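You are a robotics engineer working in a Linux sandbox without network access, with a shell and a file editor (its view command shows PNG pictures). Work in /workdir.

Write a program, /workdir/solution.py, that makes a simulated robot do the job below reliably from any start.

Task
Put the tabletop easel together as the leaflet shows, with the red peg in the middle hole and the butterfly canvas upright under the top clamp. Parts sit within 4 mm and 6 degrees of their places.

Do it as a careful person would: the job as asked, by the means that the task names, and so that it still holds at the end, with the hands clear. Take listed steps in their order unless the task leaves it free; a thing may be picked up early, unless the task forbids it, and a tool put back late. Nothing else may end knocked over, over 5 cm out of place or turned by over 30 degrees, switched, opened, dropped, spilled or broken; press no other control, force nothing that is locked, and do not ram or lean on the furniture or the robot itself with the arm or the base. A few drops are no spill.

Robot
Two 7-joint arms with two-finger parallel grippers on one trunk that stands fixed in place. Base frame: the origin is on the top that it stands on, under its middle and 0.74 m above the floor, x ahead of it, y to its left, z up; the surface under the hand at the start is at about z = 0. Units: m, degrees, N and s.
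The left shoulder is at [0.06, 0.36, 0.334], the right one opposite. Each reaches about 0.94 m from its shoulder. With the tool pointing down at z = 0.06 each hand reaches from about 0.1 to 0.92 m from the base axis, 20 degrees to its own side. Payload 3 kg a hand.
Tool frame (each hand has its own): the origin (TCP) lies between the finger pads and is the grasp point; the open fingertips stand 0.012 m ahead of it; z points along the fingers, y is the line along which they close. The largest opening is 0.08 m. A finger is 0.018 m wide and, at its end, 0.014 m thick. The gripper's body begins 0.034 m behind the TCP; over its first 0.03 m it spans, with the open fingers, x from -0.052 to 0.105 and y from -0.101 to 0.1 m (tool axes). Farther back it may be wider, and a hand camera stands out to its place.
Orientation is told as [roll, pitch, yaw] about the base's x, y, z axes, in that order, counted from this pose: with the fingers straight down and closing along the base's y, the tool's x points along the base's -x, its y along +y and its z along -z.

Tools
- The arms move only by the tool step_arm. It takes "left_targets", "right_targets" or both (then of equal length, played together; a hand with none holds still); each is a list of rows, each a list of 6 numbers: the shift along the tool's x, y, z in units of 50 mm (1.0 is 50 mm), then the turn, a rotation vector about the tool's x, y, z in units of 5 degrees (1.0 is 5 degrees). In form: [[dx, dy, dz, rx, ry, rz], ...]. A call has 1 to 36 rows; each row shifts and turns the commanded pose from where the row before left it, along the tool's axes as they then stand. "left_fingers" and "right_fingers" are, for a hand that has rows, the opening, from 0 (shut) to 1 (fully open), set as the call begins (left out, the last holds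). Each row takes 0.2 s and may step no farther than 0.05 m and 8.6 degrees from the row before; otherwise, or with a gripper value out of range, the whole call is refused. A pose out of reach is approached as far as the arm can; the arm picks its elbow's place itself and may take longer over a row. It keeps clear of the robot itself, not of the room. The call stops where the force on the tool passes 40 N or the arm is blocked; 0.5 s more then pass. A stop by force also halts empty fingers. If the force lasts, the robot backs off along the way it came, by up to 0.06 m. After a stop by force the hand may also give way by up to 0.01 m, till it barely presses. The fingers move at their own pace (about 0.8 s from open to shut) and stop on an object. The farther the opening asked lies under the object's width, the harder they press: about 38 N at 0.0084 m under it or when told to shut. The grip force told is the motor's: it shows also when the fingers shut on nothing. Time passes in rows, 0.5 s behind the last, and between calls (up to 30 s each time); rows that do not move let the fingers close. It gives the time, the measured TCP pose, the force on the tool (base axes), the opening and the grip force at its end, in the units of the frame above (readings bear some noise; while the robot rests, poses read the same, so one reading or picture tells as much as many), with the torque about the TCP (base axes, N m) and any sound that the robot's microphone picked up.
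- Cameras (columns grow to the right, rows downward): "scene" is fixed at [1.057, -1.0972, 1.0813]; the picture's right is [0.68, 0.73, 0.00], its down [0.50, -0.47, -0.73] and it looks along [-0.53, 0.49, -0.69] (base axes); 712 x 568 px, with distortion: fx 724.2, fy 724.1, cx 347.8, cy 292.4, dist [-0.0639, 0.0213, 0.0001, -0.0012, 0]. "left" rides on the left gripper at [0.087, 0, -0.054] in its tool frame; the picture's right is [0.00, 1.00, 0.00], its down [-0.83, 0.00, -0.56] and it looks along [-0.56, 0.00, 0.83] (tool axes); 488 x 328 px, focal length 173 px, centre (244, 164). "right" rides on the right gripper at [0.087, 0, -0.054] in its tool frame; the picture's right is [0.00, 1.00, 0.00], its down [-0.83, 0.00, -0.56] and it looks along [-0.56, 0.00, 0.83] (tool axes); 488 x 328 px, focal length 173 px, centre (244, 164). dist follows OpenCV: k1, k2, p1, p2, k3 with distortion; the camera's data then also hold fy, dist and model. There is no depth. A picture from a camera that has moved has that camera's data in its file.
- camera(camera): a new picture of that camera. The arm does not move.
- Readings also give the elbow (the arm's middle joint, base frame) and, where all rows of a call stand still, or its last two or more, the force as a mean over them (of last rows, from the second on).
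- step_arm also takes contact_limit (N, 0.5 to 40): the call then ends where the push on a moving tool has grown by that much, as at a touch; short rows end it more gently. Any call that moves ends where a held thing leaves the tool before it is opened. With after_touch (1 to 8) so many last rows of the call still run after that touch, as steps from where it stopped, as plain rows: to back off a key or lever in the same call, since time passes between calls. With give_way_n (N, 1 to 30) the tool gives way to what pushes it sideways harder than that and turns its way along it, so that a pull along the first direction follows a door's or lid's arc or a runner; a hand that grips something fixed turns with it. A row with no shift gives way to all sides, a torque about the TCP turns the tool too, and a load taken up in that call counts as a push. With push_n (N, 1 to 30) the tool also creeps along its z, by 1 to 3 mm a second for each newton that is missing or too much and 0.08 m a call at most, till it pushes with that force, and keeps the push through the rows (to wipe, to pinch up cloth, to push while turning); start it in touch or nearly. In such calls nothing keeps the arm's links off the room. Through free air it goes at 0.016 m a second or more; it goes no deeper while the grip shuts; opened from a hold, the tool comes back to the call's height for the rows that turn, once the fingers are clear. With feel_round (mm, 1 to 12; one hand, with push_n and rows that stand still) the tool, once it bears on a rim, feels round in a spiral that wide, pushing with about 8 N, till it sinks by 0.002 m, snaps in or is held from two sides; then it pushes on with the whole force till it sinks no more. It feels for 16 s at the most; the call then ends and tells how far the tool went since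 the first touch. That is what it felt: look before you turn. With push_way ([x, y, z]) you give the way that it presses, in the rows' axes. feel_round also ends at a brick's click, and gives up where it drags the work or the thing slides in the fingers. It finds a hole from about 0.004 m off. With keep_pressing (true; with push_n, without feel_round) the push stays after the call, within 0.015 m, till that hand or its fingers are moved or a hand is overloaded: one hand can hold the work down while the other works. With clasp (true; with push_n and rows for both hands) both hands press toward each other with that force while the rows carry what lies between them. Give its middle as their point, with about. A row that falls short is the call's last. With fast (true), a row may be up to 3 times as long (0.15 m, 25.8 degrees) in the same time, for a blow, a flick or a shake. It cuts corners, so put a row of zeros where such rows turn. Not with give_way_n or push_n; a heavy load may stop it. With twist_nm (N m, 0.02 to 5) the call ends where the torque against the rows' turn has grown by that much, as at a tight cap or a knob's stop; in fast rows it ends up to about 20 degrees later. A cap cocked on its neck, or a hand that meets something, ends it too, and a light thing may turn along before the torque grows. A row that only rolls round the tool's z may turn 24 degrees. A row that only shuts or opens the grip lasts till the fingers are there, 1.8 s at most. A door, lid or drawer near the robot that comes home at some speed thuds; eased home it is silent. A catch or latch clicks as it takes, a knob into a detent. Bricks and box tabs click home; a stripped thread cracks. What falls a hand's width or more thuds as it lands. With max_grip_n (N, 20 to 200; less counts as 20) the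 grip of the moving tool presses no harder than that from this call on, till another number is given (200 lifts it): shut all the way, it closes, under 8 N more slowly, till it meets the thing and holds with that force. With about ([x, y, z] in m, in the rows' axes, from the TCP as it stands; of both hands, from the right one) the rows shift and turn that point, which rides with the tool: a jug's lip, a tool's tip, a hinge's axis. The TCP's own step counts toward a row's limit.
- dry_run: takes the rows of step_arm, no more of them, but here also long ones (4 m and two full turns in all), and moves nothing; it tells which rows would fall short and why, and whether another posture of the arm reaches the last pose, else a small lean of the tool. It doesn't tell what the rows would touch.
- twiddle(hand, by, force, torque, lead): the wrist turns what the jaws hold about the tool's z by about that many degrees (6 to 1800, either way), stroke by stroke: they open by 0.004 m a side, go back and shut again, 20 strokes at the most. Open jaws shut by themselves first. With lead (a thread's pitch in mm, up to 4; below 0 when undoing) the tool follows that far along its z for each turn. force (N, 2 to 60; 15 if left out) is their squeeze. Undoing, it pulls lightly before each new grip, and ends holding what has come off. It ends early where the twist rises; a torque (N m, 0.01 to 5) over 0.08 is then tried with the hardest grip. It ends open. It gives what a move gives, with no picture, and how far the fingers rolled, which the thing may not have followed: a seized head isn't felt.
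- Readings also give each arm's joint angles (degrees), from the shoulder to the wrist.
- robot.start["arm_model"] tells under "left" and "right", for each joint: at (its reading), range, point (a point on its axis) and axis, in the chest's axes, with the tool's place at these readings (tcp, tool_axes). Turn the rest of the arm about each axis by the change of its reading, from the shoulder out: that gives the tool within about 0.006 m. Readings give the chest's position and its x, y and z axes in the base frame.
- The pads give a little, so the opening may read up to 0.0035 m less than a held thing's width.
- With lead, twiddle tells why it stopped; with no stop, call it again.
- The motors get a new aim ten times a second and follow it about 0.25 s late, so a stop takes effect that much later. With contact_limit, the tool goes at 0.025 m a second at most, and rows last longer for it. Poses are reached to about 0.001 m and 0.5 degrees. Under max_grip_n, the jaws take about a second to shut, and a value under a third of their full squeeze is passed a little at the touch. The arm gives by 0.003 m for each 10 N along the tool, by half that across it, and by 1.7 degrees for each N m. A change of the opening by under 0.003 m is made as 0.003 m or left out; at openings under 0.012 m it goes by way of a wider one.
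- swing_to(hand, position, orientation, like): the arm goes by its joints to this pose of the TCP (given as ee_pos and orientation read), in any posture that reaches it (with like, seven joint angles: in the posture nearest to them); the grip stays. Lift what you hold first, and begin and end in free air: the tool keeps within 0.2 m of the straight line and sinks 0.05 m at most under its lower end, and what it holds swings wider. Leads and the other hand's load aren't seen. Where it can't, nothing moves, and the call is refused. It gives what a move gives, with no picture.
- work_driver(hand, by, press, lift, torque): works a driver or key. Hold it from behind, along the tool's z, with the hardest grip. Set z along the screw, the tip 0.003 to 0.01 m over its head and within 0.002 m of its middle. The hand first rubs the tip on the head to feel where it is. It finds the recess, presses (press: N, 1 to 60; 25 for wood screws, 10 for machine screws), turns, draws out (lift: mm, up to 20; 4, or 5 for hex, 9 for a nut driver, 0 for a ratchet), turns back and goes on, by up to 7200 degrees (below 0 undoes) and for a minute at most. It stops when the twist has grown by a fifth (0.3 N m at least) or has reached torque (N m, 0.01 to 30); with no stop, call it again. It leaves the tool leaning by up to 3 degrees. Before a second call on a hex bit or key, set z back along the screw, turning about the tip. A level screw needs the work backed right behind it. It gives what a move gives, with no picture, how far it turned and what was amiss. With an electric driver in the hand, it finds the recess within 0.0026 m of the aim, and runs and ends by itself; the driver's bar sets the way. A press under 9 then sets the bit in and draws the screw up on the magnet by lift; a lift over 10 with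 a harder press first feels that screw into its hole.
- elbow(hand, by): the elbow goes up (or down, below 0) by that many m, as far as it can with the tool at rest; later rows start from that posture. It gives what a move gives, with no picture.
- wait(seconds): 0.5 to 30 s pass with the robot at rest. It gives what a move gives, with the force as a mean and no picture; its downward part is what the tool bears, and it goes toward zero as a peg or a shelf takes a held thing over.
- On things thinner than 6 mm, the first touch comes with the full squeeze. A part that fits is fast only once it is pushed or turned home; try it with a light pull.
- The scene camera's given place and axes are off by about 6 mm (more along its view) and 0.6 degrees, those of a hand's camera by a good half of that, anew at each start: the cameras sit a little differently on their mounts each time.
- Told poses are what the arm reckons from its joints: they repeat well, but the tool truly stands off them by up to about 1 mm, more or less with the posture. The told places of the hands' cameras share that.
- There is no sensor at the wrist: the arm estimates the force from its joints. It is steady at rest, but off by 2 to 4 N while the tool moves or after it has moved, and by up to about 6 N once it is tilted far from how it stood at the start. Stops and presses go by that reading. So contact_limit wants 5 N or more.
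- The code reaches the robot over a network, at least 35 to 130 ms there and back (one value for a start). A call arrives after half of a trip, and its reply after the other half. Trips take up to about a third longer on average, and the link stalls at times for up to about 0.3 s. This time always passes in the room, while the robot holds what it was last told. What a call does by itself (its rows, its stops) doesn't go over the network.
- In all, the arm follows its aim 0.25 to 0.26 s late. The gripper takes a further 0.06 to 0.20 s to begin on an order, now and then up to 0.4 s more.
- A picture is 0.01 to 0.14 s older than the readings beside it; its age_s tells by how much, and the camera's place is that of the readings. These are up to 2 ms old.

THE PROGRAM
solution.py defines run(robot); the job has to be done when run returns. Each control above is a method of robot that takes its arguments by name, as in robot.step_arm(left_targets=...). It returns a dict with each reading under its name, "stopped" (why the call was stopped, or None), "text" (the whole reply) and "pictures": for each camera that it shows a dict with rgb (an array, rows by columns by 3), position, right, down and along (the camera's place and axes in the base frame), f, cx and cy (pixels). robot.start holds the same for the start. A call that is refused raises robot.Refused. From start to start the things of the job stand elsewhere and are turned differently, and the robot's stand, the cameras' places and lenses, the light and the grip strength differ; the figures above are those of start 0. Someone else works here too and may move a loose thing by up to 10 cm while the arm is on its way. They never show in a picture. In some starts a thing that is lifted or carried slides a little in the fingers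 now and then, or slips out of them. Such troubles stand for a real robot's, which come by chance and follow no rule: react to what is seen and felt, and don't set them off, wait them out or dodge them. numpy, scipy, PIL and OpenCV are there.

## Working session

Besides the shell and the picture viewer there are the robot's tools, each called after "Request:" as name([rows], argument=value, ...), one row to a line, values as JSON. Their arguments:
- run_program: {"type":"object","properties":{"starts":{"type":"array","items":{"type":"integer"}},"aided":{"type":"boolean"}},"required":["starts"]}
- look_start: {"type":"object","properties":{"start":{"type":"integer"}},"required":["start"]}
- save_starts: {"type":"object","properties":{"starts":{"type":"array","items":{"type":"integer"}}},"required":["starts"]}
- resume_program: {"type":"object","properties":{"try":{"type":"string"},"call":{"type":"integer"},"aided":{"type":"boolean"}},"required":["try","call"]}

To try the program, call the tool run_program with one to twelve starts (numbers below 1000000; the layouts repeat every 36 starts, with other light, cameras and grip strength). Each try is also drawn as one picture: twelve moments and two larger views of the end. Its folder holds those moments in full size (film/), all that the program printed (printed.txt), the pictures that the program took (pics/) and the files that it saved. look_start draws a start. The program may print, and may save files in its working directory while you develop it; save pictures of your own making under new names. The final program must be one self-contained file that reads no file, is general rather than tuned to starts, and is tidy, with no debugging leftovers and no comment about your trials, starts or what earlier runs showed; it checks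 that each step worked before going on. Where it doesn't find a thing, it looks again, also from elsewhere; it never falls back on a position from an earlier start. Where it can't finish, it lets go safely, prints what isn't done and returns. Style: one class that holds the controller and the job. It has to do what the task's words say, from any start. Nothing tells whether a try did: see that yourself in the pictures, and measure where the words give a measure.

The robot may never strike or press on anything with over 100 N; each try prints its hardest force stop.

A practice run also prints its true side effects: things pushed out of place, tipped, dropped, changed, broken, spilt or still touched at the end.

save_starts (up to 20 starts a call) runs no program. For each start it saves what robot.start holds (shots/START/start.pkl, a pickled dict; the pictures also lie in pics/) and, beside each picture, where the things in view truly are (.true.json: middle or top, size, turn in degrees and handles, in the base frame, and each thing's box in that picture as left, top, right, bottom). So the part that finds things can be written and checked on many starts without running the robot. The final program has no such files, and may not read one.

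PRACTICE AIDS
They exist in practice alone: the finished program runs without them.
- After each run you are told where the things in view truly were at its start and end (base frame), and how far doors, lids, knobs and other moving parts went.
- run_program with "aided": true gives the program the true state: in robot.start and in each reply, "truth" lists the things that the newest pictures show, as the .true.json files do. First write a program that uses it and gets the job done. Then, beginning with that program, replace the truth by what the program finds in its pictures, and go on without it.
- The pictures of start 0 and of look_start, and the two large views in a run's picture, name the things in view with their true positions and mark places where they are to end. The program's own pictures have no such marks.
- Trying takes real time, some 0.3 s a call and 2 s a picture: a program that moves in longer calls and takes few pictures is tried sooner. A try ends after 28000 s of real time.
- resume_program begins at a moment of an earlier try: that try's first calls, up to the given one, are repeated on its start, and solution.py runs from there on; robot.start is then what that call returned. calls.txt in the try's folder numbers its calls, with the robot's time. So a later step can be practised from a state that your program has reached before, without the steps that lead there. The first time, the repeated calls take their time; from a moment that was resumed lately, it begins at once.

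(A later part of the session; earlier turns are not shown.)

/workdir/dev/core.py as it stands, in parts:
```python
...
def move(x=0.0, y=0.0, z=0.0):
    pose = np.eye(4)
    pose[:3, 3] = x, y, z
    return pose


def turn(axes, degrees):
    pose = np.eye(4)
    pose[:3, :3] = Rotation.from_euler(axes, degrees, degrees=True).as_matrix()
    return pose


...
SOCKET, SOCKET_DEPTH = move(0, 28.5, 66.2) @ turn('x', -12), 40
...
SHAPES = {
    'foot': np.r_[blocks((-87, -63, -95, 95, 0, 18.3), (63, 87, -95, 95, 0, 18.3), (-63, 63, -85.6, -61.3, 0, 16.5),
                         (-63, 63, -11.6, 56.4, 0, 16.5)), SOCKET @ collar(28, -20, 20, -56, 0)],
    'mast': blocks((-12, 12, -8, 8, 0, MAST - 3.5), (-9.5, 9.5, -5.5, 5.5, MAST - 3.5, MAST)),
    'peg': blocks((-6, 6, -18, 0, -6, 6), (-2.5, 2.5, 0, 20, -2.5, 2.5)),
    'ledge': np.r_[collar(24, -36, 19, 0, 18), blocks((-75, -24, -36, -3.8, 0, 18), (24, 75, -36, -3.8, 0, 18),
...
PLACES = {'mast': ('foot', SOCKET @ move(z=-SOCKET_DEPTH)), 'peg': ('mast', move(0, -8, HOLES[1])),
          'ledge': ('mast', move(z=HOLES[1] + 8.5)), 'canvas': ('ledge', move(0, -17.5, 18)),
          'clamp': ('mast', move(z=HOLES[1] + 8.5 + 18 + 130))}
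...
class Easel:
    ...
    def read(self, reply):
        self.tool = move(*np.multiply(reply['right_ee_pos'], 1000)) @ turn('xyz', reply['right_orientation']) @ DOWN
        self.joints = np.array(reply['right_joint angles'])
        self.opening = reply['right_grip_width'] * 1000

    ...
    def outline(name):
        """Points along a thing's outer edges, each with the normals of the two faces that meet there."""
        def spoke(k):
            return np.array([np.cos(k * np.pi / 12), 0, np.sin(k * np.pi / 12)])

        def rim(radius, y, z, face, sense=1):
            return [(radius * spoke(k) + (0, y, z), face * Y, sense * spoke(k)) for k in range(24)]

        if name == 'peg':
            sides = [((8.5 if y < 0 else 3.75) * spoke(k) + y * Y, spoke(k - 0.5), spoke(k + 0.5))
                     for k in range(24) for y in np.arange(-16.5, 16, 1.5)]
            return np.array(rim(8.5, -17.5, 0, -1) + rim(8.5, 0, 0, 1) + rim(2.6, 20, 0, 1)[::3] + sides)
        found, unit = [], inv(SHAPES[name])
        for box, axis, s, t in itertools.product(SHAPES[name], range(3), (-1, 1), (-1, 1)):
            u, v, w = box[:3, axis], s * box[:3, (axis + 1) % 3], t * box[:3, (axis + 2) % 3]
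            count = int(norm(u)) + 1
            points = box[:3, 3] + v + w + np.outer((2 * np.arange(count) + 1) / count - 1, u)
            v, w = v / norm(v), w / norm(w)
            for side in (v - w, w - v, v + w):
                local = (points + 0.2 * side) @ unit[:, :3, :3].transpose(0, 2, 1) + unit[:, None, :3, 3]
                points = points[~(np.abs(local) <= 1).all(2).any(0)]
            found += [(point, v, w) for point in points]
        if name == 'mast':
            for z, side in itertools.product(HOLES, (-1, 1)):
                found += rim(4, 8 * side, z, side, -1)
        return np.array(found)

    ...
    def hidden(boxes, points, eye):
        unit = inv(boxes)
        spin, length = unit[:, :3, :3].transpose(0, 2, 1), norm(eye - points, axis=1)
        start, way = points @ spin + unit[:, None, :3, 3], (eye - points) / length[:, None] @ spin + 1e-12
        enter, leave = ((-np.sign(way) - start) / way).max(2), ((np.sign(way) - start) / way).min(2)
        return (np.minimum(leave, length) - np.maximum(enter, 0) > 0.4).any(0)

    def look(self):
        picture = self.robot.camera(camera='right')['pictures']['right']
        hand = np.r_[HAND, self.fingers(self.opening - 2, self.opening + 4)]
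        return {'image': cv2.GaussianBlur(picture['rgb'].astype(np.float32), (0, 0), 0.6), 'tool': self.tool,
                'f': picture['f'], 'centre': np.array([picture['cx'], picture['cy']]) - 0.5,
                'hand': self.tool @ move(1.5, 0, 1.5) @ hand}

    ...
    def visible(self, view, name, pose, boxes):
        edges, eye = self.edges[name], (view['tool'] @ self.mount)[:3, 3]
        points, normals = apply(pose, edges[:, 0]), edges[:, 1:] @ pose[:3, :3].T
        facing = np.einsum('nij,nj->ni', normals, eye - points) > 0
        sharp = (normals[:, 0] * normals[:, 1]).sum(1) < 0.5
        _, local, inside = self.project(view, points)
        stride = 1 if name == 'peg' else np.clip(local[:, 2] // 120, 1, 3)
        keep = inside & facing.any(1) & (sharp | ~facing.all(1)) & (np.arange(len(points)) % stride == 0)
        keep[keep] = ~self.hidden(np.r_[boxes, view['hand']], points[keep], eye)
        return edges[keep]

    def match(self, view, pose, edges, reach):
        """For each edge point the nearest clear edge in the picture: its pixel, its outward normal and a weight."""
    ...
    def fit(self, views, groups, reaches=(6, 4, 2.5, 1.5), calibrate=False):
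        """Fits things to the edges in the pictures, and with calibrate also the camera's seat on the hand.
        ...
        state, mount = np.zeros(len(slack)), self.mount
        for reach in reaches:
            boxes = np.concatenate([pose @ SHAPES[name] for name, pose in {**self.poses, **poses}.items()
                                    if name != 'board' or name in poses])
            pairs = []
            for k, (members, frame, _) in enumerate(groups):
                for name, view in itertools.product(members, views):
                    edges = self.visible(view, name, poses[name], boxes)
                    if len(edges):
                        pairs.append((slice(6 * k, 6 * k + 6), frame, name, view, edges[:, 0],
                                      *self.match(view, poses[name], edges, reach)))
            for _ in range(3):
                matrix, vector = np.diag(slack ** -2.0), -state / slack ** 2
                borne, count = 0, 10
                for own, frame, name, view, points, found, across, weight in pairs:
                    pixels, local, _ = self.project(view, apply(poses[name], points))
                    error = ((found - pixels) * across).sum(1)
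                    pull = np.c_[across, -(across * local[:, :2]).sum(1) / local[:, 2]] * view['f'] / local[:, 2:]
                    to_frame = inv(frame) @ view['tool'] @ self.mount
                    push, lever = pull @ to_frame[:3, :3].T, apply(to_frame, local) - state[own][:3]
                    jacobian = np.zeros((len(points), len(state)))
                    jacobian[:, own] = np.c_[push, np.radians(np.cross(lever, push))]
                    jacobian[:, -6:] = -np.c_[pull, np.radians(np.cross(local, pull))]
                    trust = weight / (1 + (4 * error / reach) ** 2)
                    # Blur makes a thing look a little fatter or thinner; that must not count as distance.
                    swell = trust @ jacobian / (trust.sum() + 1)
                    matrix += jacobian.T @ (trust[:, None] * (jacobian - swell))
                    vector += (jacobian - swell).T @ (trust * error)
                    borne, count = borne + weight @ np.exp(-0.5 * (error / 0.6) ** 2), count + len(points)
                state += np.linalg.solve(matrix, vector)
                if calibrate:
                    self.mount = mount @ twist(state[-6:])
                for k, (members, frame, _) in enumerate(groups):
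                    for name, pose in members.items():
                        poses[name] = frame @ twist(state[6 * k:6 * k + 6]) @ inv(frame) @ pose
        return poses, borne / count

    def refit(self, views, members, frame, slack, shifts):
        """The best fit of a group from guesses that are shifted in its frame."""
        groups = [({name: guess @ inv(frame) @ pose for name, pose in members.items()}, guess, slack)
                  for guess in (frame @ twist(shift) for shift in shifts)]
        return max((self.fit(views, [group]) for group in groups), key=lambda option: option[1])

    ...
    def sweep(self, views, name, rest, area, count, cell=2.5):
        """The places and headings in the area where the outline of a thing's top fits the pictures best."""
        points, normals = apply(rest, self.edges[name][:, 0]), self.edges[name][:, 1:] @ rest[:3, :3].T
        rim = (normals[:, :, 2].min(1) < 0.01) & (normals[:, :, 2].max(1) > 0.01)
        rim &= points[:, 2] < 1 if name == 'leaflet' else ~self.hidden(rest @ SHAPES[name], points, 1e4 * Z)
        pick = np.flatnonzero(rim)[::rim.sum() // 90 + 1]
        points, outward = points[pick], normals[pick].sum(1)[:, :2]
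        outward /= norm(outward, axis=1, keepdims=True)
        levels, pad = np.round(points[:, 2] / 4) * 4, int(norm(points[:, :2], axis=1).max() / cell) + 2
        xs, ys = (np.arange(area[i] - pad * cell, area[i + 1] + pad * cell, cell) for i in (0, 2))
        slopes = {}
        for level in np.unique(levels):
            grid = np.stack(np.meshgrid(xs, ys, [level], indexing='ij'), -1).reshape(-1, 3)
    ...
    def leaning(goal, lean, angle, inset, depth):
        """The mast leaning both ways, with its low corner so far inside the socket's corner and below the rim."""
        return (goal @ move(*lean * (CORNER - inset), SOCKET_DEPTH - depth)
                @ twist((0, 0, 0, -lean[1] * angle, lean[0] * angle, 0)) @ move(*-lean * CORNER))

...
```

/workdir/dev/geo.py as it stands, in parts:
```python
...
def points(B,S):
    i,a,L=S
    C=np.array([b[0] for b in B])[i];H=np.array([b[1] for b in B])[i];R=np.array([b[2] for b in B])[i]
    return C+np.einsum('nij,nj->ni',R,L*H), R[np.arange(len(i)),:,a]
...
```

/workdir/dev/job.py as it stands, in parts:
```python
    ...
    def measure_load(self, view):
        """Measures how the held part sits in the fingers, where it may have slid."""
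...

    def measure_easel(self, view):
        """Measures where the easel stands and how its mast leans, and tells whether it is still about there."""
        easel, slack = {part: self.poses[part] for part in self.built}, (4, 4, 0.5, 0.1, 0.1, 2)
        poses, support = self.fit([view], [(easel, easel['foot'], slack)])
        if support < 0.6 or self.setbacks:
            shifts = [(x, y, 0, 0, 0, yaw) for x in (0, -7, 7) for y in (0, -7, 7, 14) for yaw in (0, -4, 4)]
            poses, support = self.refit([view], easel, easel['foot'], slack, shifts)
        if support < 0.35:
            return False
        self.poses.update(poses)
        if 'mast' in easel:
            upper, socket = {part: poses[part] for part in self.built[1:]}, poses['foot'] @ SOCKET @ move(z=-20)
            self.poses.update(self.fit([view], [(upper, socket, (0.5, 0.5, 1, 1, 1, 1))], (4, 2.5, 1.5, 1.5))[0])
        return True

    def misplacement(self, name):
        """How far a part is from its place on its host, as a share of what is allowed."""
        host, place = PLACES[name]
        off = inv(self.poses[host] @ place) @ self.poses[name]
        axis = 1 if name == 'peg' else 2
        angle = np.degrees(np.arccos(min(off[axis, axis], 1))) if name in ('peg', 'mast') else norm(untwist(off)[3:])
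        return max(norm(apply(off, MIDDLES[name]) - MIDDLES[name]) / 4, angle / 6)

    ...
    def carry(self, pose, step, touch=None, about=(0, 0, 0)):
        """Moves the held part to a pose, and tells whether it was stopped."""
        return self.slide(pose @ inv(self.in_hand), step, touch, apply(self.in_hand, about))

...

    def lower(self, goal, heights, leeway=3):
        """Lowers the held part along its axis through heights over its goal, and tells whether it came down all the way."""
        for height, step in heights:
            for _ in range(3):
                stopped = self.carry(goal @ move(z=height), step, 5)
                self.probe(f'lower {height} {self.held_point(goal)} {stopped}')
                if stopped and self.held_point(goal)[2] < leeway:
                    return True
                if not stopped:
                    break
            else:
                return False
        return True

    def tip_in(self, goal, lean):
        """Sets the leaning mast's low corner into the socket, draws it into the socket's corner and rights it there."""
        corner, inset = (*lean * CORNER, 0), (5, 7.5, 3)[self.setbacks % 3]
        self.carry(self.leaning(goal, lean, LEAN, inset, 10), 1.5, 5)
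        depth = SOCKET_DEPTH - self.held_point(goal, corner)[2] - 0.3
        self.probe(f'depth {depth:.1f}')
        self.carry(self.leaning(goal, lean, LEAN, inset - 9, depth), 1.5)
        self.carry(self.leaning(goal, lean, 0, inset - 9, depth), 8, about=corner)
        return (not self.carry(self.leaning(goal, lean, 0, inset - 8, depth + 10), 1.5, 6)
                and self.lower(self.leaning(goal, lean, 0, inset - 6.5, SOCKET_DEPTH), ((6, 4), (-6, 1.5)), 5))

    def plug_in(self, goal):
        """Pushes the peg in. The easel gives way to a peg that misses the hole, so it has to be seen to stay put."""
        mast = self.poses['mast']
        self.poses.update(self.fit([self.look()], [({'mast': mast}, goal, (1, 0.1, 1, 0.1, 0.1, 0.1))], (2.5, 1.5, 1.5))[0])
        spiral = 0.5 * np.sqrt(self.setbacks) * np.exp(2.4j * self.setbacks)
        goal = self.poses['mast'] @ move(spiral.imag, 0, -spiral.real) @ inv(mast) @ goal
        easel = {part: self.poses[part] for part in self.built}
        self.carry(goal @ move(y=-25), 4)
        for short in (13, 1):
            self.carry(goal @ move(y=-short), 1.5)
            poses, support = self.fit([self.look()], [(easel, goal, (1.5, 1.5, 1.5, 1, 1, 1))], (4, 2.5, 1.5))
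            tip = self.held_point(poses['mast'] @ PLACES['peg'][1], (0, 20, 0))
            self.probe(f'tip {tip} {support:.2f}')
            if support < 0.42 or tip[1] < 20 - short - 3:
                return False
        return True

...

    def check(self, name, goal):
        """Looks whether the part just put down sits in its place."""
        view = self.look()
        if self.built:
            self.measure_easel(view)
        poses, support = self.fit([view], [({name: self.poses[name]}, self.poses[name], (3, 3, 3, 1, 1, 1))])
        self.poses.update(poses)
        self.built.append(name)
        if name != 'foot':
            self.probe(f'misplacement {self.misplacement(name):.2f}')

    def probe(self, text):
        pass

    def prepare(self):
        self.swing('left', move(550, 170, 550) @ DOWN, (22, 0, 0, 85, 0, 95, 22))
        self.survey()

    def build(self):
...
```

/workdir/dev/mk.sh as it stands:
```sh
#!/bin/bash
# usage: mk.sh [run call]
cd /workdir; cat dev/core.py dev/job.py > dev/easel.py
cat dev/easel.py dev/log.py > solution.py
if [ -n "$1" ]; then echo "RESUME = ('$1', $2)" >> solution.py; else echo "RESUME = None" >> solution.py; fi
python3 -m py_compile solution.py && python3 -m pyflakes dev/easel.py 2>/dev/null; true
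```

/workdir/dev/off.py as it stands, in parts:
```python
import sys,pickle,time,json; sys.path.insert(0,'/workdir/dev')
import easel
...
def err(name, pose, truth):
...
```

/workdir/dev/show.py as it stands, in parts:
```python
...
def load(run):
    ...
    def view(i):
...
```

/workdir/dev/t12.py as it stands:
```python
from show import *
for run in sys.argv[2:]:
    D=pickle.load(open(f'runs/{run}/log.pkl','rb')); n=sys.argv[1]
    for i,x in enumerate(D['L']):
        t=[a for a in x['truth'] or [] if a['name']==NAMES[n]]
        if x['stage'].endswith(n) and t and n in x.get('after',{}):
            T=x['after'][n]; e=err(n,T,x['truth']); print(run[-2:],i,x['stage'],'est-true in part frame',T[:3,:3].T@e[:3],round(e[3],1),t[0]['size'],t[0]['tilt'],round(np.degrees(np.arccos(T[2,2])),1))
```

```bash
cd /workdir && cat > dev/ed.py <<'E'
class F:
    def __init__(s,p): s.p=p; s.c=open(p).read()
    def rep(s,a,b):
        assert a in s.c, a
        s.c=s.c.replace(a,b); return s
    def cut(s,a,b,new):
        i=s.c.index(a); j=s.c.index(b,i) if b else len(s.c); s.c=s.c[:i]+new+s.c[j:]; return s
    def save(s): open(s.p,'w').write(s.c)
E
python3 - <<'E'
import sys; sys.path.insert(0,'/workdir/dev')
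from ed import F
f=F('dev/core.py')
f.rep('''"""Points along a thing's outer edges, each with the normals of the two faces that meet there."""''','''"""Points along a thing's bevelled edges, each with the normals of the two faces that meet there."""''')
f.rep("found += [(point, v, w) for point in points]","found += [(point - 0.25 * (v + w), v, w) for point in points]")
f.rep("keep[keep] = ~self.hidden(np.r_[boxes, view['hand']], points[keep], eye)","keep[keep] = ~self.hidden(np.r_[boxes, view['hand']], (points + 0.25 * normals.sum(1))[keep], eye)")
f.rep("~self.hidden(rest @ SHAPES[name], points, 1e4 * Z)","~self.hidden(rest @ SHAPES[name], points + 0.25 * normals.sum(1), 1e4 * Z)")
f.rep("""                    if len(edges):
                        pairs.append((slice(6 * k, 6 * k + 6), frame, name, view, edges[:, 0],
                                      *self.match(view, poses[name], edges, reach)))
""","""                    if len(edges):
                        pairs.append((slice(6 * k, 6 * k + 6), frame, name, view, edges[:, 0],
                                      *self.match(view, poses[name], edges, reach)))
""")
f.rep("""                    borne, count = borne + weight @ np.exp(-0.5 * (error / 0.6) ** 2), count + len(points)
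""","""                    # Edges that run in a rare direction count for more, as they alone tell a shift along the others.
                    rarity = ((across @ across.T) ** 8).mean(1) ** -0.5
                    borne += len(points) * np.average(weight * np.exp(-0.5 * (error / 0.6) ** 2), weights=rarity)
                    count += len(points)
""")
f.save()
f=F('dev/job.py')
f.cut("    def measure_easel","    def misplacement",'''    def measure_easel(self, view):
        """Measures where the easel stands and how its mast leans, and tells whether it is still about there."""
        foot, slack = self.poses['foot'], (4, 4, 0.5, 0.1, 0.1, 2)
        level = move(*foot[:2, 3]) @ turn('z', np.degrees(np.arctan2(foot[1, 0], foot[0, 0])))
        easel = {part: level @ inv(foot) @ self.poses[part] for part in self.built}
        poses, support = self.fit([view], [(easel, level, slack)])
        if support < 0.6 or self.setbacks:
            shifts = [(x, y, 0, 0, 0, yaw) for x in (0, -7, 7) for y in (0, -7, 7, 14) for yaw in (0, -4, 4)]
            poses, support = self.refit([view], easel, level, slack, shifts)
        if support < 0.35:
            return False
        self.poses.update(poses)
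        if 'mast' in easel:
            upper, socket = {part: poses[part] for part in self.built[1:]}, poses['foot'] @ SOCKET @ move(z=-20)
            self.poses.update(self.fit([view], [(upper, socket, (0.1, 0.1, 0.1, 1, 1, 1))], (6, 4, 2.5, 1.5))[0])
        return True

''')
f.rep("""            for _ in range(3):
                stopped = self.carry(goal @ move(z=height), step, 5)""","""            for touch in (5, 7, 10):
                stopped = self.carry(goal @ move(z=height), step, touch)""")
f.rep("def lower(self, goal, heights, leeway=3):","def lower(self, goal, heights, leeway=3.5):")
f.rep("""        return (not self.carry(self.leaning(goal, lean, 0, inset - 8, depth + 10), 1.5, 6)
                and self.lower(self.leaning(goal, lean, 0, inset - 6.5, SOCKET_DEPTH), ((6, 4), (-6, 1.5)), 5))""","""        return (self.lower(self.leaning(goal, lean, 0, inset - 8, SOCKET_DEPTH), [(SOCKET_DEPTH - depth - 10, 1.5)])
                and self.lower(self.leaning(goal, lean, 0, inset - 6.5, SOCKET_DEPTH), [(8, 4), (-6, 1.5)], 6))""")
f.rep("(1, 0.1, 1, 0.1, 0.1, 0.1))], (2.5, 1.5, 1.5))","(1, 0.1, 1.5, 0.1, 0.1, 0.1))], (2.5, 2, 1.5, 1.5))")
f.cut("    def check(","    def probe",'''    def check(self, name, goal):
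        """Looks whether the part just put down sits in its place."""
        view = self.look()
        if self.built:
            self.measure_easel(view)
            host, place = PLACES[name]
            self.poses[name] = self.poses[host] @ place
        slack = {'foot': (3, 3, 0.5, 0.2, 0.2, 2), 'mast': (0.3, 0.3, 0.5, 1, 1, 1), 'peg': (0.5, 3, 0.5, 1, 0.1, 1),
                 'canvas': (4, 2, 0.5, 1, 0.3, 1.5)}.get(name, (0.5, 0.5, 2, 1, 1, 1))
        poses, support = self.fit([view], [({name: self.poses[name]}, self.poses[name], slack)])
        self.poses.update(poses)
        self.built.append(name)
        if name != 'foot':
            self.probe(f'misplacement {self.misplacement(name):.2f} {support:.2f}')
            if name not in ('mast', 'canvas'):
                self.poses[name] = self.poses[host] @ place

''')
f.save()
E
dev/mk.sh; cat > dev/t15.py <<'E'
from show import *
for run in sys.argv[1:]:
    D,E,view=load(run); out=[]
    for i,x in enumerate(D['L']):
        if x['stage']=='put canvas' or x['stage']=='put ledge' or x['stage']=='put mast':
            v=view(i); E.read(x['read']); n=x['held']; E.probe=lambda t:out.append(t[5:]); E.measure_load(v); T=E.poses[n]
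            out.append(f"{n} err {T[:3,:3].T@err(n,T,x['truth'])[:3]}\n")
    print(run,'\n',*out)
E
python3 dev/t15.py 018_start41 018_start44 018_start45; time python3 dev/t4.py 2>&1 | tail -12 | cut -c1-220; cat dev/t4.py
```

```text
018_start41 
 0.72 0.70 [-0.  -0.3  0.  -0.  -0.2 -0. ] mast err [-0.4 -0.9  0.6]
 0.70 0.66 [ 0.1 -0.1 -0.4 -0.3  0.9  0.2] mast err [-0.1 -0.1  1.7]
 0.79 0.79 [ 0.4 -0.2 -0.3 -0.3 -0.2 -0.1] ledge err [-0.4 -1.  -0.6]
 0.83 0.83 [ 0.2 -0.4  0.1 -0.   0.   0. ] canvas err [-0.3 -1.5 -0.8]

018_start44 
 0.70 0.71 [ 0.3 -0.1  0.5 -0.1 -0.3  0. ] mast err [-0.1 -0.1  0.1]
 0.71 0.73 [ 0.  -0.5  0.1  0.  -0.1 -0. ] ledge err [-0.1  0.2 -0.3]
 0.84 0.84 [ 0.3 -0.1 -0.   0.1 -0.  -0.1] canvas err [ 0.5 -0.  -0.4]

018_start45 
 0.69 0.73 [ 0.2 -0.7  0.4 -0.  -0.2  0. ] mast err [-0.8  0.8  2.2]
 0.50 0.75 [ 0.1  0.  -2.7  0.1  0.7 -0. ] mast err [-0.4  1.8  3.5]
 0.68 0.72 [ 0.  -1.1  0.1 -0.1  0.  -0.1] ledge err [0.1 0.8 0.4]
 0.88 0.88 [-0.1 -0.7  0.  -0.   0.1  0. ] canvas err [ 1.1 -1.   1.4]

from show import *
import glob
def resurvey(D):
    R=Fake(D['start'],(D.get('shots') or D['L'])[:6]); E=Easel(R); R.E=E; E.travel=lambda *a,**k:None; E.survey(); del E.travel
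    return E,sum([x['truth'] or [] for x in (D.get('shots') or D['L'])[:6]],[])
if __name__=='__main__':
    for p in sys.argv[1:]:
        t=time.time(); E,truth=resurvey(pickle.load(open(p,'rb')))
        print(p[9:16],round(time.time()-t,1),*[f'{n[:3]}{err(n,T,truth).round().astype(int) if np.isfinite(err(n,T,truth)).all() else ""}' for n,T in E.poses.items()])
real	0m0.383s
user	0m0.556s
sys	0m0.028s
```

```bash
cd /workdir && python3 dev/t4.py runs/007_start*/survey.pkl 2>&1 | sed -E 's/ +/ /g; s/\[ /[/g' | cut -c1-200
```

```text
start36 11.2 boa[0 -1 1 0] foo[-2 0 -2 0] lea[-2 -6 0 0] can[1 0 0 0] mas[1 0 0 0] led[0 0 -1 0] cla[-1 -1 0 0] peg[0 -1 -1 0]
start37 11.0 boa[0 -1 -1 0] foo[0 0 0 0] lea can[-1 0 -1 0] mas[0 0 -1 0] led[0 0 -1 0] cla[-1 0 -1 0] peg[-1 0 -1 1]
start38 11.4 boa[-1 0 1 0] foo[-1 0 -1 0] lea[-2 -4 0 0] can[-1 1 0 0] mas[-1 1 0 0] led[-1 0 0 0] cla[-1 0 1 0] peg[-1 1 -1 -1]
start39 11.2 boa[0 -1 0 0] foo[1 -1 1 0] lea[10 155 0 0] can[1 -1 1 1] mas[0 0 0 0] led[0 0 0 0] cla[1 -1 2 0] peg[0 0 0 0]
start40 11.2 boa[0 0 0 0] foo[0 1 -1 0] lea can[0 1 0 0] mas[0 1 0 0] led[0 1 -1 0] cla[0 0 0 -1] peg[0 1 0 1]
start41 11.1 boa[-1 0 0 0] foo[0 0 1 0] lea can[0 -1 0 0] mas[-1 0 0 0] led[0 0 0 0] cla[0 0 1 0] peg[-1 0 0 -2]
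start42 11.7 boa[1 0 1 0] foo[0 0 1 0] lea[-1 0 0 2] can[0 1 0 1] mas[0 0 -1 1] led[0 0 1 0] cla[0 1 1 0] peg[0 1 0 -1]
start43 12.0 boa[0 0 0 -1] foo[-1 0 0 0] lea[-2 -6 0 0] can[-1 1 -1 0] mas[0 0 -1 0] led[0 0 -1 1] cla[0 0 1 0] peg[0 0 0 -2]
start44 11.7 boa[0 1 0 0] foo[0 0 0 0] lea can[0 0 0 0] mas[-1 0 0 0] led[0 0 0 0] cla[0 0 0 0] peg[0 0 0 -1]
start45 11.7 boa[0 0 1 0] foo[0 0 0 0] lea[-4 -2 0 2] can[-1 0 0 0] mas[-1 0 0 0] led[0 0 1 0] cla[0 0 1 0] peg[0 0 0 3]
start46 11.0 boa[1 -1 1 0] foo[-1 -1 -1 0] lea[-2 10 0 0] can[0 0 -1 0] mas[0 0 0 0] led[0 -1 0 0] cla[0 0 1 0] peg[0 0 -1 -2]
start47 10.8 boa[0 0 1 -1] foo[-1 -1 0 0] lea can[-2 1 0 0] mas[-1 0 1 0] led[0 0 1 0] cla[0 1 1 0] peg[0 1 0 -2]
```

Request:
run_program(starts=[48,49,50,51,52,53,54,55,56,57,58,59], aided=true)

```text
start 48: the program ran to its end; ended at 398 s after 153 calls; force stops 0; side effects: none; picture: runs/020_start48/film.png
truly, at the start (base frame, m): easel foot middle [0.384, -0.606, 0.035], turned -159.0 degrees; easel mast middle [0.313, -0.251, 0.021], turned 179.0 degrees; ledge peg middle [0.385, -0.132, 0.015], turned 89.0 degrees; canvas ledge middle [0.431, -0.315, 0.019], turned -36.0 degrees; butterfly canvas middle [0.249, -0.189, 0.071], turned 89.0 degrees; top clamp middle [0.444, -0.188, 0.014], turned 9.0 degrees; easel parts board middle [0.328, -0.251, 0.01], turned 89.0 degrees
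truly, at the end (base frame, m): easel foot middle [0.379, -0.706, 0.035], turned -169.0 degrees; easel mast middle [0.388, -0.757, 0.169], turned -169.0 degrees; ledge peg middle [0.411, -0.729, 0.075], turned -141.0 degrees; canvas ledge middle [0.431, -0.315, 0.019], turned -36.0 degrees; butterfly canvas middle [0.249, -0.189, 0.071], turned 89.0 degrees; top clamp middle [0.444, -0.188, 0.014], turned 9.0 degrees; easel leaflet middle [0.111, -0.715, 0.133], turned 82.0 degrees
the peg did not go into its place
the peg did not go into its place
the peg did not go into its place
the peg did not go into its place
the peg did not go into its place
the peg did not go into its place
the peg slipped out of the fingers
built 2 cpu 211

start 49: the program ran to its end; ended at 2 s after 1 calls; force stops 0; side effects: none; picture: runs/020_start49/film.png
truly, at the start (base frame, m): easel foot middle [0.276, -0.609, 0.035], turned 171.0 degrees; easel mast middle [0.32, -0.252, 0.021], turned 179.0 degrees; ledge peg middle [0.392, -0.133, 0.015], turned 89.0 degrees; canvas ledge middle [0.438, -0.362, 0.018], turned 125.0 degrees; butterfly canvas middle [0.256, -0.19, 0.071], turned 89.0 degrees; top clamp middle [0.398, -0.202, 0.02], turned 89.0 degrees; easel parts board middle [0.335, -0.252, 0.01], turned 89.0 degrees
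truly, at the end (base frame, m): easel foot middle [0.276, -0.609, 0.035], turned 171.0 degrees; easel mast middle [0.32, -0.252, 0.021], turned 179.0 degrees; ledge peg middle [0.392, -0.133, 0.015], turned 89.0 degrees; canvas ledge middle [0.438, -0.362, 0.018], turned 125.0 degrees; butterfly canvas middle [0.256, -0.19, 0.071], turned 89.0 degrees; top clamp middle [0.398, -0.202, 0.02], turned 89.0 degrees; easel parts board middle [0.335, -0.252, 0.01], turned 89.0 degrees
  File "solution.py", line 846, in prepare
    self.survey()
    ~~~~~~~~~~~^^
  File "solution.py", line 940, in f
    try: return getattr(Easel, m)(s, *a, **k)
                ~~~~~~~~~~~~~~~~~^^^^^^^^^^^^
  File "solution.py", line 543, in survey
    self.travel(self.outlook(*outlook))
    ~~~~~~~~~~~^^^^^^^^^^^^^^^^^^^^^^^^
  File "solution.py", line 307, in travel
    stops = self.route(np.array([self.joints, self.inverse(above, posture[None])[0][0]]), obstacles)
  File "solution.py", line 295, in route
    raise RuntimeError('no clear way was found')
RuntimeError: no clear way was found

built 0 cpu 1

start 50: the program ran to its end; ended at 101 s after 73 calls; force stops 0; side effects: easel foot is still touched; picture: runs/020_start50/film.png
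truly, at the start (base frame, m): easel foot middle [0.305, -0.611, 0.035], turned -37.0 degrees; easel mast middle [0.331, -0.253, 0.021], turned -177.0 degrees; ledge peg middle [0.393, -0.13, 0.015], turned 93.0 degrees; canvas ledge middle [0.415, -0.329, 0.019], turned 93.0 degrees; butterfly canvas middle [0.263, -0.197, 0.071], turned 93.0 degrees; top clamp middle [0.437, -0.205, 0.017], turned 80.0 degrees; easel parts board middle [0.346, -0.253, 0.01], turned 93.0 degrees
truly, at the end (base frame, m): easel foot middle [0.388, -0.687, 0.035], turned -170.0 degrees; easel mast middle [0.331, -0.253, 0.021], turned -177.0 degrees; ledge peg middle [0.393, -0.13, 0.015], turned 93.0 degrees; canvas ledge middle [0.415, -0.329, 0.019], turned 93.0 degrees; butterfly canvas middle [0.263, -0.197, 0.071], turned 93.0 degrees; top clamp middle [0.437, -0.205, 0.017], turned 80.0 degrees; easel leaflet middle [0.036, -0.739, 0.133], turned 90.0 degrees
the foot met something on its way
the foot met something on its way
the foot met something on its way
the foot met something on its way
the foot met something on its way
the foot met something on its way
the foot met something on its way
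built 0 cpu 40

start 51: the program ran to its end; ended at 20 s after 18 calls; force stops 0; side effects: none; picture: runs/020_start51/film.png
truly, at the start (base frame, m): easel foot middle [0.296, -0.585, 0.035], turned -7.0 degrees; easel mast middle [0.318, -0.211, 0.021], turned 172.0 degrees; ledge peg middle [0.404, -0.102, 0.015], turned 82.0 degrees; canvas ledge middle [0.424, -0.358, 0.018], turned -156.0 degrees; butterfly canvas middle [0.262, -0.142, 0.071], turned 82.0 degrees; top clamp middle [0.441, -0.193, 0.016], turned -32.0 degrees; easel parts board middle [0.333, -0.213, 0.01], turned 82.0 degrees
truly, at the end (base frame, m): easel foot middle [0.296, -0.585, 0.035], turned -7.0 degrees; easel mast middle [0.318, -0.211, 0.021], turned 172.0 degrees; ledge peg middle [0.404, -0.102, 0.015], turned 82.0 degrees; canvas ledge middle [0.424, -0.358, 0.018], turned -156.0 degrees; butterfly canvas middle [0.262, -0.142, 0.071], turned 82.0 degrees; top clamp middle [0.441, -0.193, 0.016], turned -32.0 degrees; easel parts board middle [0.333, -0.213, 0.01], turned 82.0 degrees
Traceback (most recent call last):
  File "solution.py", line 958, in run
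    try: E.run()
         ~~~~~^^
  File "solution.py", line 871, in run
    self.prepare()
    ~~~~~~~~~~~~^^
  File "solution.py", line 846, in prepare
    self.survey()
    ~~~~~~~~~~~^^
  File "solution.py", line 940, in f
    try: return getattr(Easel, m)(s, *a, **k)
                ~~~~~~~~~~~~~~~~~^^^^^^^^^^^^
  File "solution.py", line 553, in survey
    if apply(inv(self.poses['board']), self.poses['canvas'][:3, 3])[1] < 0:
                                       ~~~~~~~~~~^^^^^^^^^^
KeyError: 'canvas'

built 0 cpu 12

start 52: the program ran to its end; ended at 285 s after 175 calls; force stops 0; side effects: none; picture: runs/020_start52/film.png
truly, at the start (base frame, m): easel foot middle [0.289, -0.606, 0.035], turned -61.0 degrees; easel mast middle [0.317, -0.266, 0.021], turned -166.0 degrees; ledge peg middle [0.355, -0.133, 0.015], turned 104.0 degrees; canvas ledge middle [0.462, -0.327, 0.019], turned -52.0 degrees; butterfly canvas middle [0.239, -0.224, 0.071], turned 104.0 degrees; top clamp middle [0.408, -0.183, 0.019], turned 140.0 degrees; easel parts board middle [0.331, -0.263, 0.01], turned 104.0 degrees
truly, at the end (base frame, m): easel foot middle [0.372, -0.69, 0.035], turned -170.0 degrees; easel mast middle [0.381, -0.741, 0.169], turned -170.0 degrees; canvas ledge middle [0.378, -0.725, 0.135], turned -170.0 degrees; butterfly canvas middle [0.379, -0.733, 0.205], turned -170.0 degrees; top clamp middle [0.384, -0.756, 0.272], turned -169.0 degrees; easel leaflet middle [0.031, -0.727, 0.133], turned 94.0 degrees
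built 6 cpu 56

start 53: the program ran to its end; ended at 273 s after 167 calls; force stops 0; side effects: none; picture: runs/020_start53/film.png
truly, at the start (base frame, m): easel foot middle [0.307, -0.623, 0.035], turned 16.0 degrees; easel mast middle [0.325, -0.232, 0.021], turned 176.0 degrees; ledge peg middle [0.402, -0.117, 0.015], turned 86.0 degrees; canvas ledge middle [0.442, -0.318, 0.019], turned -157.0 degrees; butterfly canvas middle [0.264, -0.168, 0.071], turned 86.0 degrees; top clamp middle [0.404, -0.185, 0.02], turned 86.0 degrees; easel leaflet middle [0.073, -0.724, 0.133], turned 91.0 degrees; easel parts board middle [0.34, -0.233, 0.01], turned 86.0 degrees
truly, at the end (base frame, m): easel foot middle [0.381, -0.691, 0.035], turned -170.0 degrees; easel mast middle [0.39, -0.742, 0.169], turned -170.0 degrees; canvas ledge middle [0.388, -0.726, 0.135], turned -170.0 degrees; butterfly canvas middle [0.388, -0.734, 0.205], turned -170.0 degrees; top clamp middle [0.393, -0.757, 0.272], turned -169.0 degrees; easel leaflet middle [0.073, -0.724, 0.133], turned 91.0 degrees
built 6 cpu 35

start 54: the program ran to its end; ended at 174 s after 107 calls; force stops 0; side effects: easel peg is still touched; picture: runs/020_start54/film.png
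truly, at the start (base frame, m): easel foot middle [0.27, -0.543, 0.035], turned 101.0 degrees; easel mast middle [0.317, -0.235, 0.021], turned -176.0 degrees; ledge peg middle [0.378, -0.111, 0.015], turned 94.0 degrees; canvas ledge middle [0.429, -0.338, 0.019], turned 77.0 degrees; butterfly canvas middle [0.248, -0.18, 0.071], turned 94.0 degrees; top clamp middle [0.446, -0.168, 0.013], turned -41.0 degrees
truly, at the end (base frame, m): easel foot middle [0.373, -0.69, 0.035], turned -170.0 degrees; easel mast middle [0.382, -0.741, 0.169], turned -170.0 degrees; ledge peg middle [0.373, -0.689, 0.122], turned -153.0 degrees; butterfly canvas middle [0.248, -0.179, 0.071], turned 94.0 degrees; top clamp middle [0.446, -0.167, 0.013], turned -42.0 degrees; easel leaflet middle [0.048, -0.77, 0.133], turned 90.0 degrees
the mast did not go into its place
the peg did not go into its place
the peg cannot reach its place as it is held
built 2 cpu 27

start 55: the program ran to its end; ended at 274 s after 171 calls; force stops 0; side effects: none; picture: runs/020_start55/film.png
truly, at the start (base frame, m): easel foot middle [0.339, -0.611, 0.035], turned -17.0 degrees; easel mast middle [0.308, -0.228, 0.021], turned 176.0 degrees; ledge peg middle [0.386, -0.114, 0.015], turned 86.0 degrees; canvas ledge middle [0.4, -0.328, 0.019], turned -87.0 degrees; butterfly canvas middle [0.248, -0.164, 0.071], turned 86.0 degrees; top clamp middle [0.445, -0.177, 0.013], turned -95.0 degrees; easel parts board middle [0.323, -0.23, 0.01], turned 86.0 degrees; easel leaflet middle [0.068, -0.706, 0.133], turned 99.0 degrees
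truly, at the end (base frame, m): easel foot middle [0.364, -0.691, 0.035], turned -170.0 degrees; easel mast middle [0.373, -0.741, 0.169], turned -170.0 degrees; ledge peg middle [0.369, -0.721, 0.114], turned -156.0 degrees; canvas ledge middle [0.37, -0.725, 0.135], turned -170.0 degrees; butterfly canvas middle [0.371, -0.733, 0.205], turned -170.0 degrees; top clamp middle [0.376, -0.755, 0.272], turned -171.0 degrees; easel leaflet middle [0.068, -0.706, 0.133], turned 99.0 degrees
built 6 cpu 36

start 56: the program ran to its end; ended at 338 s after 181 calls; force stops 0; side effects: none; picture: runs/020_start56/film.png
truly, at the start (base frame, m): easel foot middle [0.369, -0.573, 0.035], turned 133.0 degrees; easel mast middle [0.318, -0.25, 0.021], turned -177.0 degrees; ledge peg middle [0.38, -0.126, 0.015], turned 93.0 degrees; canvas ledge middle [0.401, -0.326, 0.019], turned 93.0 degrees; butterfly canvas middle [0.25, -0.194, 0.071], turned 93.0 degrees; top clamp middle [0.391, -0.194, 0.02], turned 93.0 degrees; easel parts board middle [0.333, -0.249, 0.01], turned 93.0 degrees
truly, at the end (base frame, m): easel foot middle [0.373, -0.69, 0.035], turned -170.0 degrees; easel mast middle [0.382, -0.741, 0.169], turned -170.0 degrees; canvas ledge middle [0.524, -0.633, 0.009], turned 106.0 degrees; butterfly canvas middle [0.377, -0.729, 0.188], turned -171.0 degrees; top clamp middle [0.384, -0.753, 0.255], turned -171.0 degrees; easel leaflet middle [0.054, -0.768, 0.133], turned 85.0 degrees
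the ledge is not where it was
built 6 cpu 85

start 57: the program ran to its end; ended at 344 s after 187 calls; force stops 0; side effects: none; picture: runs/020_start57/film.png
truly, at the start (base frame, m): easel foot middle [0.314, -0.546, 0.035], turned 105.0 degrees; easel mast middle [0.29, -0.198, 0.021], turned -179.0 degrees; ledge peg middle [0.356, -0.076, 0.015], turned 91.0 degrees; canvas ledge middle [0.397, -0.269, 0.019], turned -29.0 degrees; butterfly canvas middle [0.224, -0.139, 0.071], turned 91.0 degrees; top clamp middle [0.409, -0.15, 0.016], turned 72.0 degrees; easel parts board middle [0.305, -0.197, 0.01], turned 91.0 degrees
truly, at the end (base frame, m): easel foot middle [0.347, -0.692, 0.035], turned -170.0 degrees; easel mast middle [0.355, -0.743, 0.169], turned -170.0 degrees; canvas ledge middle [0.352, -0.727, 0.135], turned -170.0 degrees; butterfly canvas middle [0.354, -0.734, 0.205], turned -170.0 degrees; top clamp middle [0.358, -0.757, 0.272], turned -170.0 degrees; easel leaflet middle [0.016, -0.686, 0.133], turned 90.0 degrees
the foot did not go into its place
the peg did not go into its place
built 6 cpu 90

start 58: the program ran to its end; ended at 104 s after 72 calls; force stops 0; side effects: easel foot is still touched; picture: runs/020_start58/film.png
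truly, at the start (base frame, m): easel foot middle [0.274, -0.573, 0.035], turned -40.0 degrees; easel mast middle [0.26, -0.181, 0.021], turned 166.0 degrees; ledge peg middle [0.356, -0.082, 0.015], turned 76.0 degrees; canvas ledge middle [0.328, -0.302, 0.019], turned -80.0 degrees; butterfly canvas middle [0.212, -0.107, 0.071], turned 76.0 degrees; top clamp middle [0.383, -0.026, 0.013], turned -20.0 degrees; easel parts board middle [0.274, -0.184, 0.01], turned 76.0 degrees
truly, at the end (base frame, m): easel foot middle [0.314, -0.687, 0.035], turned -170.0 degrees; easel mast middle [0.26, -0.181, 0.021], turned 166.0 degrees; ledge peg middle [0.356, -0.082, 0.015], turned 76.0 degrees; canvas ledge middle [0.328, -0.302, 0.019], turned -80.0 degrees; butterfly canvas middle [0.212, -0.107, 0.071], turned 76.0 degrees; top clamp middle [0.383, -0.026, 0.013], turned -20.0 degrees; easel leaflet middle [-0.004, -0.706, 0.133], turned 80.0 degrees
the foot met something on its way
the foot met something on its way
the foot met something on its way
the foot met something on its way
the foot met something on its way
the foot met something on its way
the foot met something on its way
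built 0 cpu 42

start 59: the program ran to its end; ended at 275 s after 174 calls; force stops 0; side effects: none; picture: runs/020_start59/film.png
truly, at the start (base frame, m): easel foot middle [0.341, -0.57, 0.035], turned 24.0 degrees; easel mast middle [0.322, -0.209, 0.021], turned 171.0 degrees; ledge peg middle [0.408, -0.101, 0.015], turned 81.0 degrees; canvas ledge middle [0.45, -0.31, 0.017], turned -60.0 degrees; butterfly canvas middle [0.266, -0.14, 0.071], turned 81.0 degrees; top clamp middle [0.405, -0.169, 0.02], turned 81.0 degrees; easel parts board middle [0.336, -0.211, 0.01], turned 81.0 degrees
truly, at the end (base frame, m): easel foot middle [0.38, -0.69, 0.035], turned -169.0 degrees; easel mast middle [0.389, -0.741, 0.169], turned -169.0 degrees; canvas ledge middle [0.386, -0.725, 0.135], turned -169.0 degrees; butterfly canvas middle [0.387, -0.733, 0.205], turned -169.0 degrees; top clamp middle [0.392, -0.755, 0.272], turned -169.0 degrees; easel leaflet middle [0.04, -0.738, 0.133], turned 105.0 degrees
built 6 cpu 41
```

```bash
cd /workdir && cat > dev/n.sh <<'E'
#!/bin/bash
# n.sh run pattern [count]
grep -E "$2" runs/$1/notes.txt | sed -E 's/ +/ /g; s/\[ /[/g; s/the force on the tool changed by as much as//; s/ q \[.*\]//; s/PROBE //' | cut -c1-130 | head -${3:-40}
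E
chmod +x dev/n.sh; dev/n.sh 020_start50 "foot|measure_load" 22; dev/n.sh 020_start57 " foot\]" 40 | tail -22; python3 dev/t12.py foot 020_start50 020_start58 020_start57 | cut -c1-110 | awk 'NR<=6 || (NR>=11 && NR<=15) || NR>20'
```

```text
[18 take foot] BEGIN
[18 take foot] grip [0. 26. 54. -4. -149. 16.] 40 62 [-25. 8. -12. 145. -10. 59. 11.]
[22 take foot] fit v [6] 0.64 foot [-0.1 -0.4 -0.3 -0.2 0. 0. ]
[22 take foot] fit v [6] 0.64 foot [0. -0. -0. -0.1 0. -0. ]
[23 take foot] slide err [0.4 -0.7 -0.1 -0.2 0.1 -0.1] F [3.6, -2.5, 0.2] w 62.0 
[24 take foot] fit v [6, 7] 0.65 foot [-0.1 -0.3 -0.1 -0.3 0. -0. ]
[24 take foot] fit v [7] 0.66 foot [0. 0. 0. -0. 0. -0.]
[25 take foot] slide err [-0.2 -0.3 -0.1 0.1 -0. -0. ] F [2.8, -2.7, 0.6] w 62.0 
[26 take foot] fit v [6, 7, 8] 0.64 foot [-0. -0.3 0.2 -0.2 0. 0. ]
[26 take foot] fit v [8] 0.65 foot [0. -0. 0.1 0.1 0.1 -0. ]
[28 take foot] slide err [0.5 -0.1 -0.1 -0. -0.1 -0. ] F [3.0, -3.7, -0.1] w 39.8 
[28 put foot] BEGIN
[29 put foot] slide err [0. -0. -0.3 -0.1 -0.1 -0.1] F [1.6, -2.7, -3.5] w 39.8 
[34 put foot] slide err [0.2 -0.3 0. -0. -0.1 -0.1] F [1.1, -0.7, -1.5] w 39.8 
[35 measure_load] load 0.26 0.31
[35 measure_load] slid [-1.6 -0.3 1.4 0.7 -0.9 0.6]
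[36 put foot] STOP row 1 :  [1.3, 1.7, -3.8] w 39.8 28.5 at [392. -716. 74.] t 61.3
[36 put foot] slide err [0.4 0.4 -0.2 -0. 0.2 -0.2] F [1.3, 1.7, -3.8] w 39.8 STOPPED
[36 put foot] TROUBLE the foot met something on its way
[37 put foot] BEGIN
[38 put foot] slide err [-0. 0.1 0.5 0.2 -0.1 0.2] F [-0.5, 0.6, -6.1] w 39.8 
[40 put foot] slide err [0. -0. -0.3 0.1 0.1 -0. ] F [1.6, -0.8, -4.8] w 39.8 
[35 put foot] slide err [0.2 0.3 -0.9 -0.3 -0.1 -0.5] F [-2.0, -0.1, 3.0] w 39.7 
[36 put foot] STOP row 2 :  [-1.5, 0.0, -0.6] w 39.7 28.8 at [350. -718. 75.] t 57.5
[36 put foot] slide err [-0.4 -0. -0.1 -0.3 0.1 -0.3] F [-1.5, 0.0, -0.6] w 39.7 STOPPED
[36 put foot] lower -3 [-0.5 -0.9 11.6] True
[37 put foot] STOP row 3 :  [-1.9, -0.5, -1.4] w 39.7 29.1 at [349. -718. 75.] t 58.8
[37 put foot] slide err [-0.2 0.1 0. -0.2 0.1 -0.3] F [-1.9, -0.5, -1.4] w 39.7 STOPPED
[37 put foot] lower -3 [-0.3 -0.9 11.5] True
[38 put foot] STOP row 3 :  [-1.9, -1.0, -1.5] w 39.7 28.5 at [349. -718. 74.] t 59.9
[38 put foot] slide err [0.1 -0.1 0.2 -0. 0. -0.2] F [-1.9, -1.0, -1.5] w 39.7 STOPPED
[38 put foot] lower -3 [0.1 -0.5 11.3] True
[39 put foot] slide err [-0.1 0. 0.7 0.1 0.2 0.2] F [-1.9, -0.8, -1.1] w 39.7 
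[39 put foot] TROUBLE the foot did not go into its place
[40 put foot] BEGIN
[41 put foot] slide err [-0.2 -0.1 0.2 0.1 0.2 0.1] F [-1.5, -0.5, -3.1] w 39.7 
[43 put foot] slide err [0. 0.1 0.4 -0. -0. -0.1] F [-1.0, -1.0, -2.0] w 39.7 
[45 put foot] slide err [-0.1 0.2 0.2 0.2 0. 0.2] F [-1.7, -0.7, -2.5] w 39.7 
[46 put foot] STOP row 9 :  [-0.7, -0.7, -1.0] w 39.7 28.9 at [350. -719. 75.] t 69.0
[46 put foot] slide err [-0.1 -0.3 0. -0.2 0. -0.1] F [-0.7, -0.7, -1.0] w 39.7 STOPPED
[46 put foot] lower -3 [0. 0. -0.2] True
[48 put foot] slide err [-0.4 -0. -0.2 -0.1 0. -0.1] F [-2.4, 0.0, 1.4] w 53.7 
[49 check foot] fit v [12] 0.71 foot [-0.4 -0.4 -0. 0.2 0.1 0. ]
[49 check foot] rel None
50 6 take foot est-true in part frame [-0.2 -0.4 -1.1] -0.3 [0.174, 0.19, 0.07] 0 0.0
50 7 take foot est-true in part frame [-0.2 -0.3 -0.8] -0.3 [0.174, 0.19, 0.07] 0 0.1
50 8 take foot est-true in part frame [-0.1 -0.3 -0.5] -0.3 [0.174, 0.19, 0.07] 0 0.1
50 9 put foot est-true in part frame [ 1.1  3.5 18.7] 0.2 [0.174, 0.19, 0.07] 0 1.3
50 11 put foot est-true in part frame [ 1.   2.9 18.1] 0.1 [0.174, 0.19, 0.07] 1 0.5
50 13 put foot est-true in part frame [ 1.8  2.8 17.2] 0.0 [0.174, 0.19, 0.07] 0 0.8
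58 6 take foot est-true in part frame [-0.1 -0.9 -0.1] -0.2 [0.174, 0.19, 0.07] 0 0.3
58 7 take foot est-true in part frame [-0.  -0.6 -0.2] -0.3 [0.174, 0.19, 0.07] 0 0.1
58 8 take foot est-true in part frame [ 0.2 -0.6 -0.2] -0.2 [0.174, 0.19, 0.07] 0 0.1
58 9 put foot est-true in part frame [ 0.2  3.1 19. ] 0.2 [0.174, 0.19, 0.07] 0 1.1
58 11 put foot est-true in part frame [ 0.5  3.4 17.6] -0.2 [0.174, 0.19, 0.07] 1 0.7
57 6 take foot est-true in part frame [-0.2  0.4  0.2] -0.4 [0.174, 0.19, 0.07] 0 0.5
57 7 take foot est-true in part frame [-0.2  0.5  0.3] -0.3 [0.174, 0.19, 0.07] 0 0.6
57 8 take foot est-true in part frame [-0.2  0.5 -0.2] -0.2 [0.174, 0.19, 0.07] 0 0.3
57 9 put foot est-true in part frame [-2.5  0.7 11.9] -1.0 [0.174, 0.19, 0.07] 0 3.6
57 11 put foot est-true in part frame [ 0.4  0.2 -1. ] -0.1 [0.174, 0.19, 0.07] 0 0.4
57 12 check foot est-true in part frame [ 0.5  0.5 -0.2] 0.0 [0.174, 0.19, 0.07] 0 0.0
```

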